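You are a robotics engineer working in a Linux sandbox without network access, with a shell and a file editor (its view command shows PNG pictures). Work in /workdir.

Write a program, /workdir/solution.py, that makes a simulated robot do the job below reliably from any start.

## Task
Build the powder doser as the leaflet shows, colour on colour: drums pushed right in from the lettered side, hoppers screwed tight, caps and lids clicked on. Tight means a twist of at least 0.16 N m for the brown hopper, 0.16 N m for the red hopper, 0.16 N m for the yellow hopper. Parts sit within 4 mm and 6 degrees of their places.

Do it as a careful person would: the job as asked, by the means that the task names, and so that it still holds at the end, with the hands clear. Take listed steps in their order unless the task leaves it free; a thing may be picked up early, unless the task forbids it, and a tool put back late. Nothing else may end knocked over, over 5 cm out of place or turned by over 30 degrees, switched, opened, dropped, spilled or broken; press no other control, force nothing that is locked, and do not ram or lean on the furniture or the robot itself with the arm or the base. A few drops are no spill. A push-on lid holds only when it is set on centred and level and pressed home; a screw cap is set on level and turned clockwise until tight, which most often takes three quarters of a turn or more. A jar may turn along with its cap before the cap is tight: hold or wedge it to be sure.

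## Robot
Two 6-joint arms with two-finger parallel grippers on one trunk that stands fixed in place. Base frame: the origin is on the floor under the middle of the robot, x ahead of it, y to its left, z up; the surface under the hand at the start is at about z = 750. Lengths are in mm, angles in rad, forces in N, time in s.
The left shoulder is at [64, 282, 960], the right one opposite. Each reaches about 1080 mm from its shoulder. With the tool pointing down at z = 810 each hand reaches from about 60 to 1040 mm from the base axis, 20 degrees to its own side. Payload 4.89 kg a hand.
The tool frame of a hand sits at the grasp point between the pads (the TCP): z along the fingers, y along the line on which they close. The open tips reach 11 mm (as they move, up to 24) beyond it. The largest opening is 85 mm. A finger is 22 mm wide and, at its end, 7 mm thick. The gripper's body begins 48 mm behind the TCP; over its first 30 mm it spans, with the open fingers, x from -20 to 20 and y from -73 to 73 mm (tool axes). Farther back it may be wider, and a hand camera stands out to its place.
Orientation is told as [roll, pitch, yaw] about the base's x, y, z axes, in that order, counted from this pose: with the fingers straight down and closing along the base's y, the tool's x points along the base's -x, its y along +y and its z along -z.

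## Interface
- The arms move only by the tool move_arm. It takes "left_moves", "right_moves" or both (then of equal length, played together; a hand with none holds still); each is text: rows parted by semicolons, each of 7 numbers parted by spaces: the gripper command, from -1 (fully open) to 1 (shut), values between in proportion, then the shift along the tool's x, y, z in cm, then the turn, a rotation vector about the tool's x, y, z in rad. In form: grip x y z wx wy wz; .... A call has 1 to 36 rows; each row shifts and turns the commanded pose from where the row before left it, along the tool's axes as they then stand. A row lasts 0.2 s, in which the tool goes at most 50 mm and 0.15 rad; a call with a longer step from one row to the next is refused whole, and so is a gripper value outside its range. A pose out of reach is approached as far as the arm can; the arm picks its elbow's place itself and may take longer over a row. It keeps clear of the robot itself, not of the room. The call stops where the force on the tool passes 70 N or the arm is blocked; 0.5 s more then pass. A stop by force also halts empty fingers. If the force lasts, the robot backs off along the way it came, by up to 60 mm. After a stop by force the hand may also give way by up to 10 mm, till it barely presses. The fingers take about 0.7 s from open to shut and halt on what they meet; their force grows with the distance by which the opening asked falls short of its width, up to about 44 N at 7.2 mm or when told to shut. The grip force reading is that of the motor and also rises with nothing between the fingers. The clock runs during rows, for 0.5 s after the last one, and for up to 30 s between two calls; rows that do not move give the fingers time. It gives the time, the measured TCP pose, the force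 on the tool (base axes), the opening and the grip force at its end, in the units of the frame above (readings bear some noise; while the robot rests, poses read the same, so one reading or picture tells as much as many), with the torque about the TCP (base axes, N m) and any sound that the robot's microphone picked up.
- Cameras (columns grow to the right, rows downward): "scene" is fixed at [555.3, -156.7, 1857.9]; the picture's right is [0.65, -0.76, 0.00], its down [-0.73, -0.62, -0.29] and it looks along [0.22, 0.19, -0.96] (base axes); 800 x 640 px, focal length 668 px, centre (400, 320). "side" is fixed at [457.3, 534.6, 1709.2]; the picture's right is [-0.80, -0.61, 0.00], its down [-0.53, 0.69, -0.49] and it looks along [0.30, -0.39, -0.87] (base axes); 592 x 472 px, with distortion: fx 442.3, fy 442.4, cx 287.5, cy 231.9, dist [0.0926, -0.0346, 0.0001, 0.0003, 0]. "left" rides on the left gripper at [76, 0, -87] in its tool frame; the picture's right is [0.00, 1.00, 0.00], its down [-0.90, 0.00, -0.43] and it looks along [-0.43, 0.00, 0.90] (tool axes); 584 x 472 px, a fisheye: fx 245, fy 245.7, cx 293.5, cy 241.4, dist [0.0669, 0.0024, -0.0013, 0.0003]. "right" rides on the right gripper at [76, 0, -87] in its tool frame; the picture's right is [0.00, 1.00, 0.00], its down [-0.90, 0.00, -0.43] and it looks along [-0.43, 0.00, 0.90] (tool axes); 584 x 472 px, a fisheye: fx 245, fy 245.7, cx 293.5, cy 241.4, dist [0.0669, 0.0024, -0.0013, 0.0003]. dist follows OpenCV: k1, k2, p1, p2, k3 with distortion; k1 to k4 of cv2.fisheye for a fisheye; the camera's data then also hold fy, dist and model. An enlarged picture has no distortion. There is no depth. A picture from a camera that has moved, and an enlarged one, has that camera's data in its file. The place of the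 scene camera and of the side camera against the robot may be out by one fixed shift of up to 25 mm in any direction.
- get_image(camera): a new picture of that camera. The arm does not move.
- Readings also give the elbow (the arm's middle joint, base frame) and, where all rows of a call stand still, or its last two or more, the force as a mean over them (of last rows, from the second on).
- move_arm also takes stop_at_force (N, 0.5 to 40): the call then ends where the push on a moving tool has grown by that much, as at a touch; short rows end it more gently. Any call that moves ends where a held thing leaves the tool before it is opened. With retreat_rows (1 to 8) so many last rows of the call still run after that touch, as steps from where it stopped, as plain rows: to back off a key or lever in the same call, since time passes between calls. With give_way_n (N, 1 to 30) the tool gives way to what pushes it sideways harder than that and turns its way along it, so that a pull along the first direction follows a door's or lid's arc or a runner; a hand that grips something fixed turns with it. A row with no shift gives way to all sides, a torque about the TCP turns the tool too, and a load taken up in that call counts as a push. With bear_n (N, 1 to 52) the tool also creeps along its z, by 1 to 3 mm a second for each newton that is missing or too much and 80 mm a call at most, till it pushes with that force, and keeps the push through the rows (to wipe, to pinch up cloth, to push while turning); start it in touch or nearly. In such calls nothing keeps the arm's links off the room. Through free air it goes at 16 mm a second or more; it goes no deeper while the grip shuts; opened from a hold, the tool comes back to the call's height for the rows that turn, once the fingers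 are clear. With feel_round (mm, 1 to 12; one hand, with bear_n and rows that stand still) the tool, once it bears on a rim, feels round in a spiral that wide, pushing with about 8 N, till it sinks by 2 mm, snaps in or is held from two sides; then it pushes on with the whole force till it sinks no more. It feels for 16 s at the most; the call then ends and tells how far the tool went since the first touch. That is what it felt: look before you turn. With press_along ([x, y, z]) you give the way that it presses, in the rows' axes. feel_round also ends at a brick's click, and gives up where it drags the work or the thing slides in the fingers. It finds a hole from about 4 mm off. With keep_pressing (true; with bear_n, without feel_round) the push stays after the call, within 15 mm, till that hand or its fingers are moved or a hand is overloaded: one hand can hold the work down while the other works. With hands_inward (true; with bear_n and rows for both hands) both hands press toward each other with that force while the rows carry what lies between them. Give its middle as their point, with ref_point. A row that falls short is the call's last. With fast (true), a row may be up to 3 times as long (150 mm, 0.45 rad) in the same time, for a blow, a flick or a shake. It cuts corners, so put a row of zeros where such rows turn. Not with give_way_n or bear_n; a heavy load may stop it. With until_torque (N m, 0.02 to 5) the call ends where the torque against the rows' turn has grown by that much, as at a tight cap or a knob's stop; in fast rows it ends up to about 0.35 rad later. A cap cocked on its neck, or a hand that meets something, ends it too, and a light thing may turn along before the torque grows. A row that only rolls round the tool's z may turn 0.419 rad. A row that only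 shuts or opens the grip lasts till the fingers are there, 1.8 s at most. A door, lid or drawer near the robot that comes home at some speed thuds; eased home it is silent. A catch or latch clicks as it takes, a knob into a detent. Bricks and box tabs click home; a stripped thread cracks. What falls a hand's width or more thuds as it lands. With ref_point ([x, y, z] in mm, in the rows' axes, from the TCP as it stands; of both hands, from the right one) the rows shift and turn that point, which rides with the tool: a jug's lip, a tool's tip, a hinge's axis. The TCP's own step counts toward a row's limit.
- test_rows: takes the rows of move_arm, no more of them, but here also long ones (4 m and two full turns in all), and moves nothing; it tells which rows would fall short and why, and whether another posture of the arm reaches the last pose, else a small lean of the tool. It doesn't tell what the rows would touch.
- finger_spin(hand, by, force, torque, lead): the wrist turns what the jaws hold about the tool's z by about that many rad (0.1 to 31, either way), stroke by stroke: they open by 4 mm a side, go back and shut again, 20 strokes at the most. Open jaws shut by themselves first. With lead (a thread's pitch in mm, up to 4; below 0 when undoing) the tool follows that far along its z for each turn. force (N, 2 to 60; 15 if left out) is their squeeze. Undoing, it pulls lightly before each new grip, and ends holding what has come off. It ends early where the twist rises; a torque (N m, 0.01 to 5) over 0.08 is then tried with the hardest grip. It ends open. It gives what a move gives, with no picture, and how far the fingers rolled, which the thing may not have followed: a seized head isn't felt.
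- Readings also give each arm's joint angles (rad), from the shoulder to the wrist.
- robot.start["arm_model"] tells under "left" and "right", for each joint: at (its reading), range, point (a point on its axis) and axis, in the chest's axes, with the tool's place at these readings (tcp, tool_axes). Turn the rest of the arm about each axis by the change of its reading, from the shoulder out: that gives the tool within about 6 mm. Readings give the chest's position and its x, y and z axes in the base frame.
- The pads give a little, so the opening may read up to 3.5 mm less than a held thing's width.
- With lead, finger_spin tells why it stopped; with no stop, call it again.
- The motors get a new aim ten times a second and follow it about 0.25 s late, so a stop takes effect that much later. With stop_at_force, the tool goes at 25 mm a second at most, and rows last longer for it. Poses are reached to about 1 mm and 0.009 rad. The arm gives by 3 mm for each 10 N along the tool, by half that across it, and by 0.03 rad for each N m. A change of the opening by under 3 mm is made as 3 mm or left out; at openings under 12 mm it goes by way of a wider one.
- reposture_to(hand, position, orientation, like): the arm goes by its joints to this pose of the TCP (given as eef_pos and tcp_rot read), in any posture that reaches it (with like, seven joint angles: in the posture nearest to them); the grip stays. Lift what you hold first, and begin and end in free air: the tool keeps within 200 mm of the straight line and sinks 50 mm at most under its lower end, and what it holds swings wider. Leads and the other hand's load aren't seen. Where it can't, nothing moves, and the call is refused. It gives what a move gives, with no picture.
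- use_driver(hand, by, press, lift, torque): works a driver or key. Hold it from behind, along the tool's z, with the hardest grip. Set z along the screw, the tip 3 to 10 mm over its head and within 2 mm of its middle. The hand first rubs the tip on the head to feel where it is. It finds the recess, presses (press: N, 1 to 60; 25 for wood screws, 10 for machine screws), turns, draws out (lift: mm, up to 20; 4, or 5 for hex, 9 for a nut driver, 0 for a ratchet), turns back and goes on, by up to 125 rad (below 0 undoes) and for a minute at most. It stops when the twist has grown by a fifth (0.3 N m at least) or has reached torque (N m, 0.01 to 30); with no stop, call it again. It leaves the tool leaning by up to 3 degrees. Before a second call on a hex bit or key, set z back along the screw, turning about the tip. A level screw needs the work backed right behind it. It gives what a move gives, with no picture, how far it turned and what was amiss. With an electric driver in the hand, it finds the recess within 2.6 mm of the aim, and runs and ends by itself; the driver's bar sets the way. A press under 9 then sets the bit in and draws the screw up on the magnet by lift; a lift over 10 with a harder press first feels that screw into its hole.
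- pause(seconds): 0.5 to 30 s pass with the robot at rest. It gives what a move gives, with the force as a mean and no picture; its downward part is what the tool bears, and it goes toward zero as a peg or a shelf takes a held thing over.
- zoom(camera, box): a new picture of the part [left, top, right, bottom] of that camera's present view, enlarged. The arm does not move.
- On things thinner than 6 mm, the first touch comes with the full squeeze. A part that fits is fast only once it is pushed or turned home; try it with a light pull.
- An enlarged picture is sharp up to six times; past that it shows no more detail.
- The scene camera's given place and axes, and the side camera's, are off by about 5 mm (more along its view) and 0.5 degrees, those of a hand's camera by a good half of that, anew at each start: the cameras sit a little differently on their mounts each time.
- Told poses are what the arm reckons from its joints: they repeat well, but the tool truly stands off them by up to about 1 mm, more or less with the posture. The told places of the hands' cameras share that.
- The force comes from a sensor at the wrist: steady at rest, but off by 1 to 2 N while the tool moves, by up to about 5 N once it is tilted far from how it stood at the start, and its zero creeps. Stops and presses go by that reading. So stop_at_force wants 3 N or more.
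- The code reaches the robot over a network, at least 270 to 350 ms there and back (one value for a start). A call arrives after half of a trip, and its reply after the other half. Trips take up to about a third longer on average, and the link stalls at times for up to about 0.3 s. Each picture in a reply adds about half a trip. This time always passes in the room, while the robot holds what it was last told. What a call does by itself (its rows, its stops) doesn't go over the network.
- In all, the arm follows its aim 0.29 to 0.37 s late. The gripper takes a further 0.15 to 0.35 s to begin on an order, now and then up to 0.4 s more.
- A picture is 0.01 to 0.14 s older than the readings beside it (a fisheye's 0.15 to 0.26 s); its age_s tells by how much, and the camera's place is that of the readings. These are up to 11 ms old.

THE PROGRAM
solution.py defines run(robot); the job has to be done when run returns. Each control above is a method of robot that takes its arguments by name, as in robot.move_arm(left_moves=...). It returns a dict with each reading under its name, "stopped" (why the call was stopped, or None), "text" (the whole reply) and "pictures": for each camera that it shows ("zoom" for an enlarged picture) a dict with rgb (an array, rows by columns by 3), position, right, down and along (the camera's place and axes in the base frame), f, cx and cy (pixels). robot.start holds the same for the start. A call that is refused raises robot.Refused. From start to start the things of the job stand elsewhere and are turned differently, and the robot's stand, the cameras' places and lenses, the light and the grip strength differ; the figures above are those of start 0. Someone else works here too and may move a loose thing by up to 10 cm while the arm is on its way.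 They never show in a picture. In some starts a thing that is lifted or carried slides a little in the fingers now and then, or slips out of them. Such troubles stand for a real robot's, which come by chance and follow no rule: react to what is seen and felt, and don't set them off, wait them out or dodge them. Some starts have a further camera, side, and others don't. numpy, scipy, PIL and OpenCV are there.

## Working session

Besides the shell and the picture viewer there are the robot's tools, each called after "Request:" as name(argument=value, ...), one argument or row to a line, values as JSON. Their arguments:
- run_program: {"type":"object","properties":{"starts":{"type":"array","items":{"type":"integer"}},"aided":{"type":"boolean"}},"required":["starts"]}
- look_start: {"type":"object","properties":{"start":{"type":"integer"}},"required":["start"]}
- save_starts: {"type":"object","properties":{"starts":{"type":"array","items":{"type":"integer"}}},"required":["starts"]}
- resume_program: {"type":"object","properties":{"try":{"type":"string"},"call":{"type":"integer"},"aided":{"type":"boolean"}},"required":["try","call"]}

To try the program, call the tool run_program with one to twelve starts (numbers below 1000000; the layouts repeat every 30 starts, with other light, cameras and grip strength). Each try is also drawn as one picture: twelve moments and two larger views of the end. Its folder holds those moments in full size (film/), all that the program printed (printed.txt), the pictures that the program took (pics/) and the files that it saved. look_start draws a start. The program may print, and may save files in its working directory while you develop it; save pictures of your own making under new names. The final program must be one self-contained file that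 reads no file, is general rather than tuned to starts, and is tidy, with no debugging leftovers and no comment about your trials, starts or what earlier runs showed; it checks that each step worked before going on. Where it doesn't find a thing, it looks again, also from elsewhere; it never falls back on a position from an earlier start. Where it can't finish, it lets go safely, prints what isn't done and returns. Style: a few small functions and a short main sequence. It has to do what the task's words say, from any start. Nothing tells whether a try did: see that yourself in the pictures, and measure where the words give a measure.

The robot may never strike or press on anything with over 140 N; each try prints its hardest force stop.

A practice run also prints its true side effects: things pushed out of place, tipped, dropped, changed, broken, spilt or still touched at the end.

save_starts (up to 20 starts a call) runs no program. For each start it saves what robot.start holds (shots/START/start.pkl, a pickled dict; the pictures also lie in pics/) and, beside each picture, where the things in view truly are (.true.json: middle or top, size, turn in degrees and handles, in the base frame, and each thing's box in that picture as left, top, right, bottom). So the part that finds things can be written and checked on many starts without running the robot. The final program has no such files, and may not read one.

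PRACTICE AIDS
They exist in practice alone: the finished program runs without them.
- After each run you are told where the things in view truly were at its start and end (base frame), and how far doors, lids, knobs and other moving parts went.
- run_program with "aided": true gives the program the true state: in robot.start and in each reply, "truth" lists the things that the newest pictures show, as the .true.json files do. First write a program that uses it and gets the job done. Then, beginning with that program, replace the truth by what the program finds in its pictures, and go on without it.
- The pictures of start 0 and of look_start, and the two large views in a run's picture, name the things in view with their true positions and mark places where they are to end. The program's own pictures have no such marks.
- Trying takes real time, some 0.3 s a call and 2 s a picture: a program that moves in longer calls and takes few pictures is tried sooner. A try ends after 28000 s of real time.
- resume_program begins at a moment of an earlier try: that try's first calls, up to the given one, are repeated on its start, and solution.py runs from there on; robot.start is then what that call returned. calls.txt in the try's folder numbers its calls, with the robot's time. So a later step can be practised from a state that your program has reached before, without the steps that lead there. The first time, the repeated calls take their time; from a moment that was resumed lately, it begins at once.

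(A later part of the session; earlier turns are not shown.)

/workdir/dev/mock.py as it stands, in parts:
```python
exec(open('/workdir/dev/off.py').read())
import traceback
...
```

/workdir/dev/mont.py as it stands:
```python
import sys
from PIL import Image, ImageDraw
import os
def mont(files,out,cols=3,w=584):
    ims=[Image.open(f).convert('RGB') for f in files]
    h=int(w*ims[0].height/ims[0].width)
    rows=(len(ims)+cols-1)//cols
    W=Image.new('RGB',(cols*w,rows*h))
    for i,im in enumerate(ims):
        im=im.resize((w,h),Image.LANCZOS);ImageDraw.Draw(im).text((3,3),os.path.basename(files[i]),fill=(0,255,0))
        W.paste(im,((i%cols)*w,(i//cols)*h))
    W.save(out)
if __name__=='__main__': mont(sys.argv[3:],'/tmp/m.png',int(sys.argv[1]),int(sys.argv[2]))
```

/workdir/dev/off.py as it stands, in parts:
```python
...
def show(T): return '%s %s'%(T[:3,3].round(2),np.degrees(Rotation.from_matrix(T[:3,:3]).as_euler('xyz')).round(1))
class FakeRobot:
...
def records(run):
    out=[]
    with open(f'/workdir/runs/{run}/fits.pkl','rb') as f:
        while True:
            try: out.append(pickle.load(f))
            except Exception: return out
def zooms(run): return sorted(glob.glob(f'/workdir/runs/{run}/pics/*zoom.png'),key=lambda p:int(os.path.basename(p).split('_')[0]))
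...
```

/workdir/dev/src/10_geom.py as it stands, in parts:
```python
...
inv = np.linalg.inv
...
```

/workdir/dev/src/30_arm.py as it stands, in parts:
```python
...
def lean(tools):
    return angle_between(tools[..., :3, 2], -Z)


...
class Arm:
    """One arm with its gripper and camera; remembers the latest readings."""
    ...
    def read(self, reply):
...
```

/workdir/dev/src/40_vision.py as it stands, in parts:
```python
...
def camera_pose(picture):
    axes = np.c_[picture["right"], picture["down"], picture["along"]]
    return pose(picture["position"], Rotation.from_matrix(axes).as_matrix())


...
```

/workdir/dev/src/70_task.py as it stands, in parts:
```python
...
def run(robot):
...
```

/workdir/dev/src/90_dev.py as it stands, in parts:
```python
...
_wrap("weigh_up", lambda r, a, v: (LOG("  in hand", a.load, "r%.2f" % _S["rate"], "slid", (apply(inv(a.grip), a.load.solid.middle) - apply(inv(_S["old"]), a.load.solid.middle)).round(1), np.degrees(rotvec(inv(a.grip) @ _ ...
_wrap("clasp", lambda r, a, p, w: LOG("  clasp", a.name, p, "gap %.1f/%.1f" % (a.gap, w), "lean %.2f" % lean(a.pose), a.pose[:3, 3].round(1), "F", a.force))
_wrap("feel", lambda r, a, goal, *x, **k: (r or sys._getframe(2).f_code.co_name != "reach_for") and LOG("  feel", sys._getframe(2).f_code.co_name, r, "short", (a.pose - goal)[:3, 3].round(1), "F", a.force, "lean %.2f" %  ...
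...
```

View /workdir/runs/033_start1/film.png

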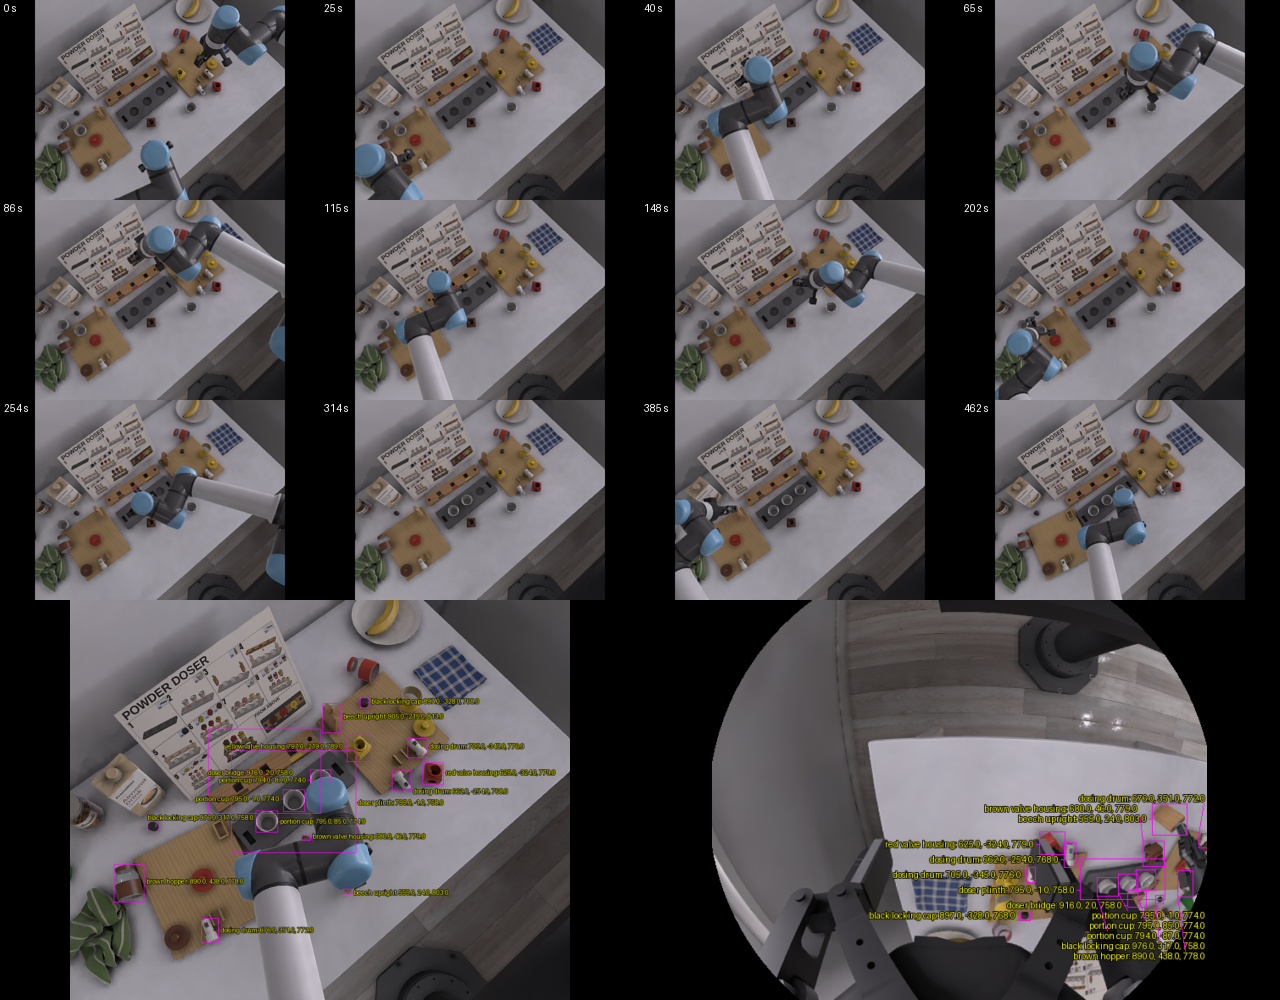

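```bash
cd /workdir; grep -n "STEP\|MISHAP" runs/033_start4/log.txt | cut -c1-150 | head -30; n=$(grep -n "106 N" runs/033_start4/log.txt | head -1 | cut -d: -f1); sed -n "$((n-48)),$((n+8))p" runs/033_start4/log.txt | cut -c1-170
```

```text
1:     0 c0 p0 STEP survey  wall 0 cpu 3
18:   158 c90 p42 STEP draw_near plinth 0 wall 555 cpu 87
32:   251 c119 p49 STEP <lambda>  wall 661 cpu 88
34:   259 c123 p51 STEP draw_near bridge 0 wall 672 cpu 89
40:   288 c135 p54 STEP advance cup 0.0 wall 711 cpu 90
56:   335 c159 p62 STEP advance cup 85.0 wall 777 cpu 92
72:   386 c183 p70 STEP advance cup -85.0 wall 963 cpu 94
88:   438 c208 p78 STEP advance upright 145.0 wall 1026 cpu 96
178:   810 c339 p106 STEP advance upright -145.0 wall 3107 cpu 105
196:   879 c365 p114 STEP advance bridge 0 wall 3241 cpu 107
212:   938 c391 p122 STEP advance cap 145.0 wall 3338 cpu 110
238:  1043 c439 p139 STEP advance cap -145.0 wall 3513 cpu 115
264:  1142 c477 p150 STEP advance red housing 0.0 wall 3698 cpu 117
280:  1198 c501 p158 STEP advance brown housing 85.0 wall 3772 cpu 120
296:  1253 c526 p167 STEP advance yellow housing -85.0 wall 3846 cpu 125
313:  1314 c552 p176 STEP advance drum 0.0 wall 3923 cpu 130
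346:  1485 c626 p193 STEP advance drum 85.0 wall 4234 cpu 136
356:  1544 c648 p200 MISHAP the fingers met something on their way to the bridge
370:  1608 c677 p208 MISHAP the fingers met something on their way to the bridge
383:  1670 c703 p216 MISHAP the bridge is not where it was
405:  1735 c732 p224 MISHAP the bridge is not where it was
418:  1808 c760 p232 MISHAP the bridge is not where it was
431:  1864 c785 p239 MISHAP the bridge is not where it was
432:  1864 c785 p239 STEP advance drum 0.0 wall 5639 cpu 156
454:  2073 c894 p287 MISHAP the bridge is not where it was
495:  2690 c1219 p437 MISHAP the fingers missed the bridge and shut to 61 mm
502:  2747 c1242 p446 MISHAP the fingers met something on their way to the bridge
512:  2926 c1341 p493 MISHAP the bridge is not where it was
530:  3296 c1541 p588 MISHAP the bridge is not where it was
544:  3547 c1666 p646 MISHAP there is no safe way to get at it
  1441 c606 p190   refit bridge True r0.84 n173 moved [ 0.4 -0.3  0.1] 0.1 true-err [ 0.3  0.6 -1.1]
  1448 c609 p190   clasp right bridge gap 55.9/56.0 lean 0.39 [ 808.  -102.8  857.5] F [ 1.4  0.  -0.2]
  1449 c611 p191   refit red housing True r0.76 n320 moved [-0.6  1.  -0.2] 0.7 true-err [-0.6  0.7  0.2]
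  1469 c619 p191   did pinch left drum True [-0.2   0.53  0.06]
  1485 c626 p193   refit red housing True r0.69 n640 moved [-0.  -0.6 -0.2] 0.1 true-err [-0.6  0.1 -0. ]
  1485 c626 p193   examine drum r0.74 n2 [785.4  49.9 868. ] [-0.4 -0.1  0.3] moved 5.5 true-err [-1.2 -0.  -0.9]
  1485 c626 p193   seat drum out/aside/angle [-0.06  0.09  0.14] fast True
  1485 c626 p193 STEP advance drum 85.0 wall 4234 cpu 136
  1510 c634 p197   examine drum r0.52 n4 [765.9 313.9 773.1] [144.8   5.1  29. ] moved 252.6 true-err [-0.1 -0.1  0.2]
  1510 c634 p197   cost plan 3.1
  1515 c636 p198   refit drum True r0.53 n175 moved [-0.2  0.  -0. ] 0.2 true-err [-0.3 -0.1  0.1]
  1527 c640 p198   clasp left drum gap 25.7/26.4 lean 0.20 [759.8 306.3 793.7] F [-1.4  0.6  0.7]
  1529 c642 p199   in hand drum r0.51 slid [0.3 0.5 0.5] [-0.  -1.1  0. ] true-err [-1.2 -1.1  1.5]
  1529 c642 p199   cost join 2.3
  1529 c642 p199   outlook [-75.   0.  70.] lean 0.10
  1538 c645 p200   refit bridge True r0.40 n169 moved [3.3 1.3 0. ] 0.1 true-err [ 93.6  52.9 -23.1]
  1544 c648 p200   feel reach_for True short [ 0.3 -6.2 12.4] F [ 1.  -2.5  0.7] lean 0.40 
  1544 c648 p200 MISHAP the fingers met something on their way to the bridge
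  1544 c649 p201   in hand drum r0.53 slid [ 1.1  0.1 -1.6] [-0.  -1.4  0. ] true-err [-3.  -0.   4.1]
  1544 c649 p201   set down drum None
  1544 c649 p201   cost set_down 0.0
  1558 c654 p201   feel set_down True short [ 0.1  0.1 16.1] F [-1.9  0.3  0.6] lean 0.16 
  1579 c664 p205   examine drum r0.69 n4 [579.3   3.2 763.3] [-164.4    5.4  -15.1] moved 97.5 true-err [-0.7  0.6  0.3]
  1579 c664 p205   cost plan 2.3
  1584 c666 p206   refit drum True r0.82 n176 moved [-0.3 -0.2 -0. ] 0.1 true-err [-1.   0.4  0.3]
  1592 c669 p206   clasp left drum gap 26.0/26.4 lean 0.09 [570.6   5.  780.4] F [-1.2  0.1  0.3]
  1594 c671 p207   in hand drum r0.63 slid [ 0.5 -0.1  0.5] [-0.  -0.4  0.2] true-err [-0.8  0.5 -0.3]
  1594 c671 p207   cost join 2.3
  1594 c671 p207   outlook [-75.   0.  70.] lean 0.09
  1602 c674 p208   refit bridge True r0.40 n169 moved [ 1.4  0.3 -0. ] 0.1 true-err [104.   39.2   2.9]
  1608 c677 p208   feel reach_for True short [ 0.  -2.7  8. ] F [ 1.1 -0.3  0.6] lean 0.40 
  1608 c677 p208 MISHAP the fingers met something on their way to the bridge
  1608 c678 p209   in hand drum r0.64 slid [-0.6 -0.   0.2] [-0.  -0.   0.2] true-err [ 0.4 -0.4 -1. ]
  1608 c678 p209   set down drum None
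  1608 c678 p209   cost set_down 0.0
  1622 c683 p209   feel set_down True short [ 0.1  0.6 13.7] F [-1.6  1.1  1.6] lean 0.13 
  1648 c693 p213   examine drum r0.82 n4 [577.3   0.7 766.4] [-21.9  -2.9 -12.3] moved 241.1 true-err [-0.6  0.5 -0.1]
  1648 c693 p213   cost plan 1.2
  1653 c695 p214   refit drum True r0.81 n197 moved [0. 0. 0.] 0.1 true-err [-0.6  0.6 -0.1]
  1660 c698 p214   clasp left drum gap 26.0/26.4 lean 0.13 [566.3   5.8 786.1] F [ 0.4 -0.1 -0.2]
  1662 c700 p215   in hand drum r0.70 slid [-0.6  0.1 -0.2] [-0.  -0.2  0.1] true-err [-0.6  0.2 -0.4]
  1662 c700 p215   cost join 0.5
  1662 c700 p215   outlook [75.  0. 70.] lean 0.27
  1670 c703 p216   refit bridge False r0.25 n173 moved [1.6 0.6 0.1] 1.0 true-err [83.6 18.8  1. ]
  1670 c703 p216 MISHAP the bridge is not where it was
  1670 c704 p217   in hand drum r0.68 slid [-0.2 -0.   0.1] [-0.  -0.4  0.1] true-err [-0.1  0.5 -0.7]
  1670 c704 p217   set down drum None
  1670 c704 p217   cost set_down 0.0
  1678 c706 p217      move_arm {} stopped in row 7 (left hand): the force on the tool passed its limit at 106 N (the readings are from after the stop); the commanded pose
  1678 c707 p218   in hand drum r0.55 slid [ 0.6  0.5 -7. ] [  0.  -12.4  -0.1] true-err [-1.   0.9  0.6]
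  1678 c707 p218   set down drum None
  1678 c707 p218   cost set_down 0.2
  1681 c708 p218      move_arm {} stopped in row 3 (left hand): the force on the tool passed its limit at 79 N (the readings are from after the stop); the commanded pose 
  1681 c709 p219   in hand drum r0.59 slid [ 1.9  0.5 -3.3] [  0.  -11.   -0.1] true-err [-0.8 -0.1  0.5]
  1681 c709 p219   set down drum None
  1681 c709 p219   cost set_down 1.0
  1684 c710 p219      move_arm {} None heard: thud, thud
```

```bash
cd /workdir; ls runs/033_start4; grep -n "thud\|crack" runs/033_*/log.txt | cut -c1-150; sed -n 626,646p runs/033_start4/calls.txt; export OMP_NUM_THREADS=1; python - <<'EOF'
exec(open('/workdir/dev/off.py').read())
fs=zooms('033_start4')
r=records('033_start4')
for i in range(191,200):
    j=json.load(open(fs[i].replace('.png','.json')));T=camera_pose(j);tool=T@inv(Arm(FakeRobot(4),'left').camera.told)
    print(i+1,show(tool),'lean %.2f'%lean(tool),'cam',T[:3,3].round())
import subprocess
subprocess.run(['python','dev/mont.py','4','380']+fs[192:200])
EOF
```

```text
calls.txt
chart.npz
film
film.png
fits.pkl
log.txt
parts.pkl
pics
printed.txt
solution.py
runs/033_start14/log.txt:543:  3976 c1859 p758      move_arm {} None the left forearm leant on something, up to 8 N | heard: thud | hardest press of b
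runs/033_start14/log.txt:544:  3982 c1861 p759      move_arm {} None heard: thud, thud, thud | hardest press of base, trunk or arm so far: 70 N
runs/033_start3/log.txt:188:   779 c369 p131      move_arm {} stopped in row 8 (right hand): the held thing left the tool; the commanded pose is now t
runs/033_start4/log.txt:391:  1681 c708 p218      move_arm {} stopped in row 3 (left hand): the force on the tool passed its limit at 79 N (the readin
runs/033_start4/log.txt:395:  1684 c710 p219      move_arm {} None heard: thud, thud
runs/033_start8/log.txt:340:  1473 c665 p208      move_arm {} None heard: thud
runs/033_start8/log.txt:446:  2132 c932 p298      move_arm {} stopped in row 9 (left hand): the held thing left the tool; the commanded pose is now th
626 1485.6 s zoom
627 1488.7 s move_arm
628 1489.1 s zoom
629 1494.5 s move_arm
630 1494.8 s zoom
631 1503.0 s move_arm
632 1503.4 s zoom
633 1509.6 s move_arm
634 1510.0 s zoom
635 1514.6 s move_arm
636 1515.0 s zoom
637 1516.3 s move_arm
638 1519.8 s move_arm
639 1520.9 s move_arm
640 1527.1 s move_arm
641 1529.2 s move_arm
642 1529.6 s zoom
643 1532.8 s move_arm
644 1537.5 s move_arm
645 1537.8 s zoom
646 1539.2 s move_arm
192 [774.49  57.37 971.25] [167.   11.   88.8] lean 0.30 cam [ 758.  149. 1040.]
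193 [777.97  44.65 970.28] [-173.9   16.2 -119.4] lean 0.30 cam [ 721.  -35. 1032.]
194 [753.16 328.51 871.52] [-164.8    8.4 -119. ] lean 0.30 cam [690. 263. 943.]
195 [774.01 331.14 874.25] [177.   17.1  90. ] lean 0.30 cam [770. 430. 935.]
196 [759.02 290.73 871.18] [-163.5    5.8  -29.4] lean 0.30 cam [820. 227. 946.]
197 [746.02 355.54 861.71] [-155.9   25.5 -174.3] lean 0.60 cam [640. 381. 900.]
198 [769.24 302.26 842.91] [ 170.2   -5.2 -151.1] lean 0.19 cam [716. 257. 935.]
199 [760.1  307.01 833.58] [ 169.8   -4.9 -151.1] lean 0.20 cam [707. 261. 926.]
200 [ 810.31 -122.26  902.44] [179.8  23.  -90.7] lean 0.40 cam [ 808. -227.  953.]
```

View /tmp/m.png

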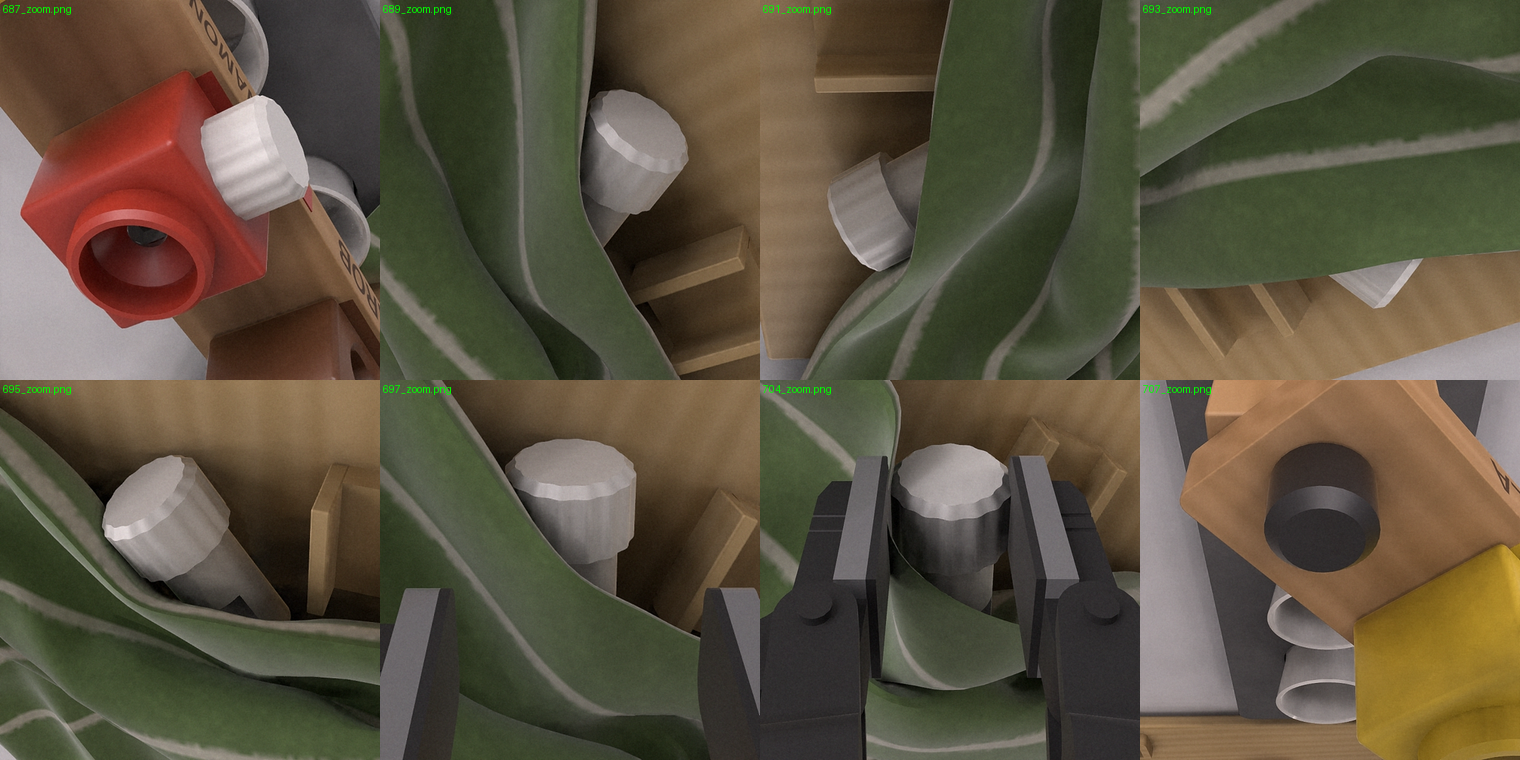

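```bash
cd /workdir; wc -l dev/src/*; ls runs | tail -20
```

```text
   90 dev/src/10_geom.py
  175 dev/src/20_solids.py
  195 dev/src/25_parts.py
  211 dev/src/30_arm.py
  369 dev/src/40_vision.py
   43 dev/src/45_stereo.py
   74 dev/src/50_map.py
  274 dev/src/55_bench.py
  222 dev/src/60_handling.py
  126 dev/src/65_finish.py
   81 dev/src/70_task.py
   65 dev/src/90_dev.py
 1925 total
027_start12
027_start13
027_start14
027_start2
027_start9
028_start0
029_start0
030_start0
031_start14
032_start14
033_start0
033_start1
033_start12
033_start14
033_start19
033_start3
033_start4
033_start5
033_start8
033_start9
```

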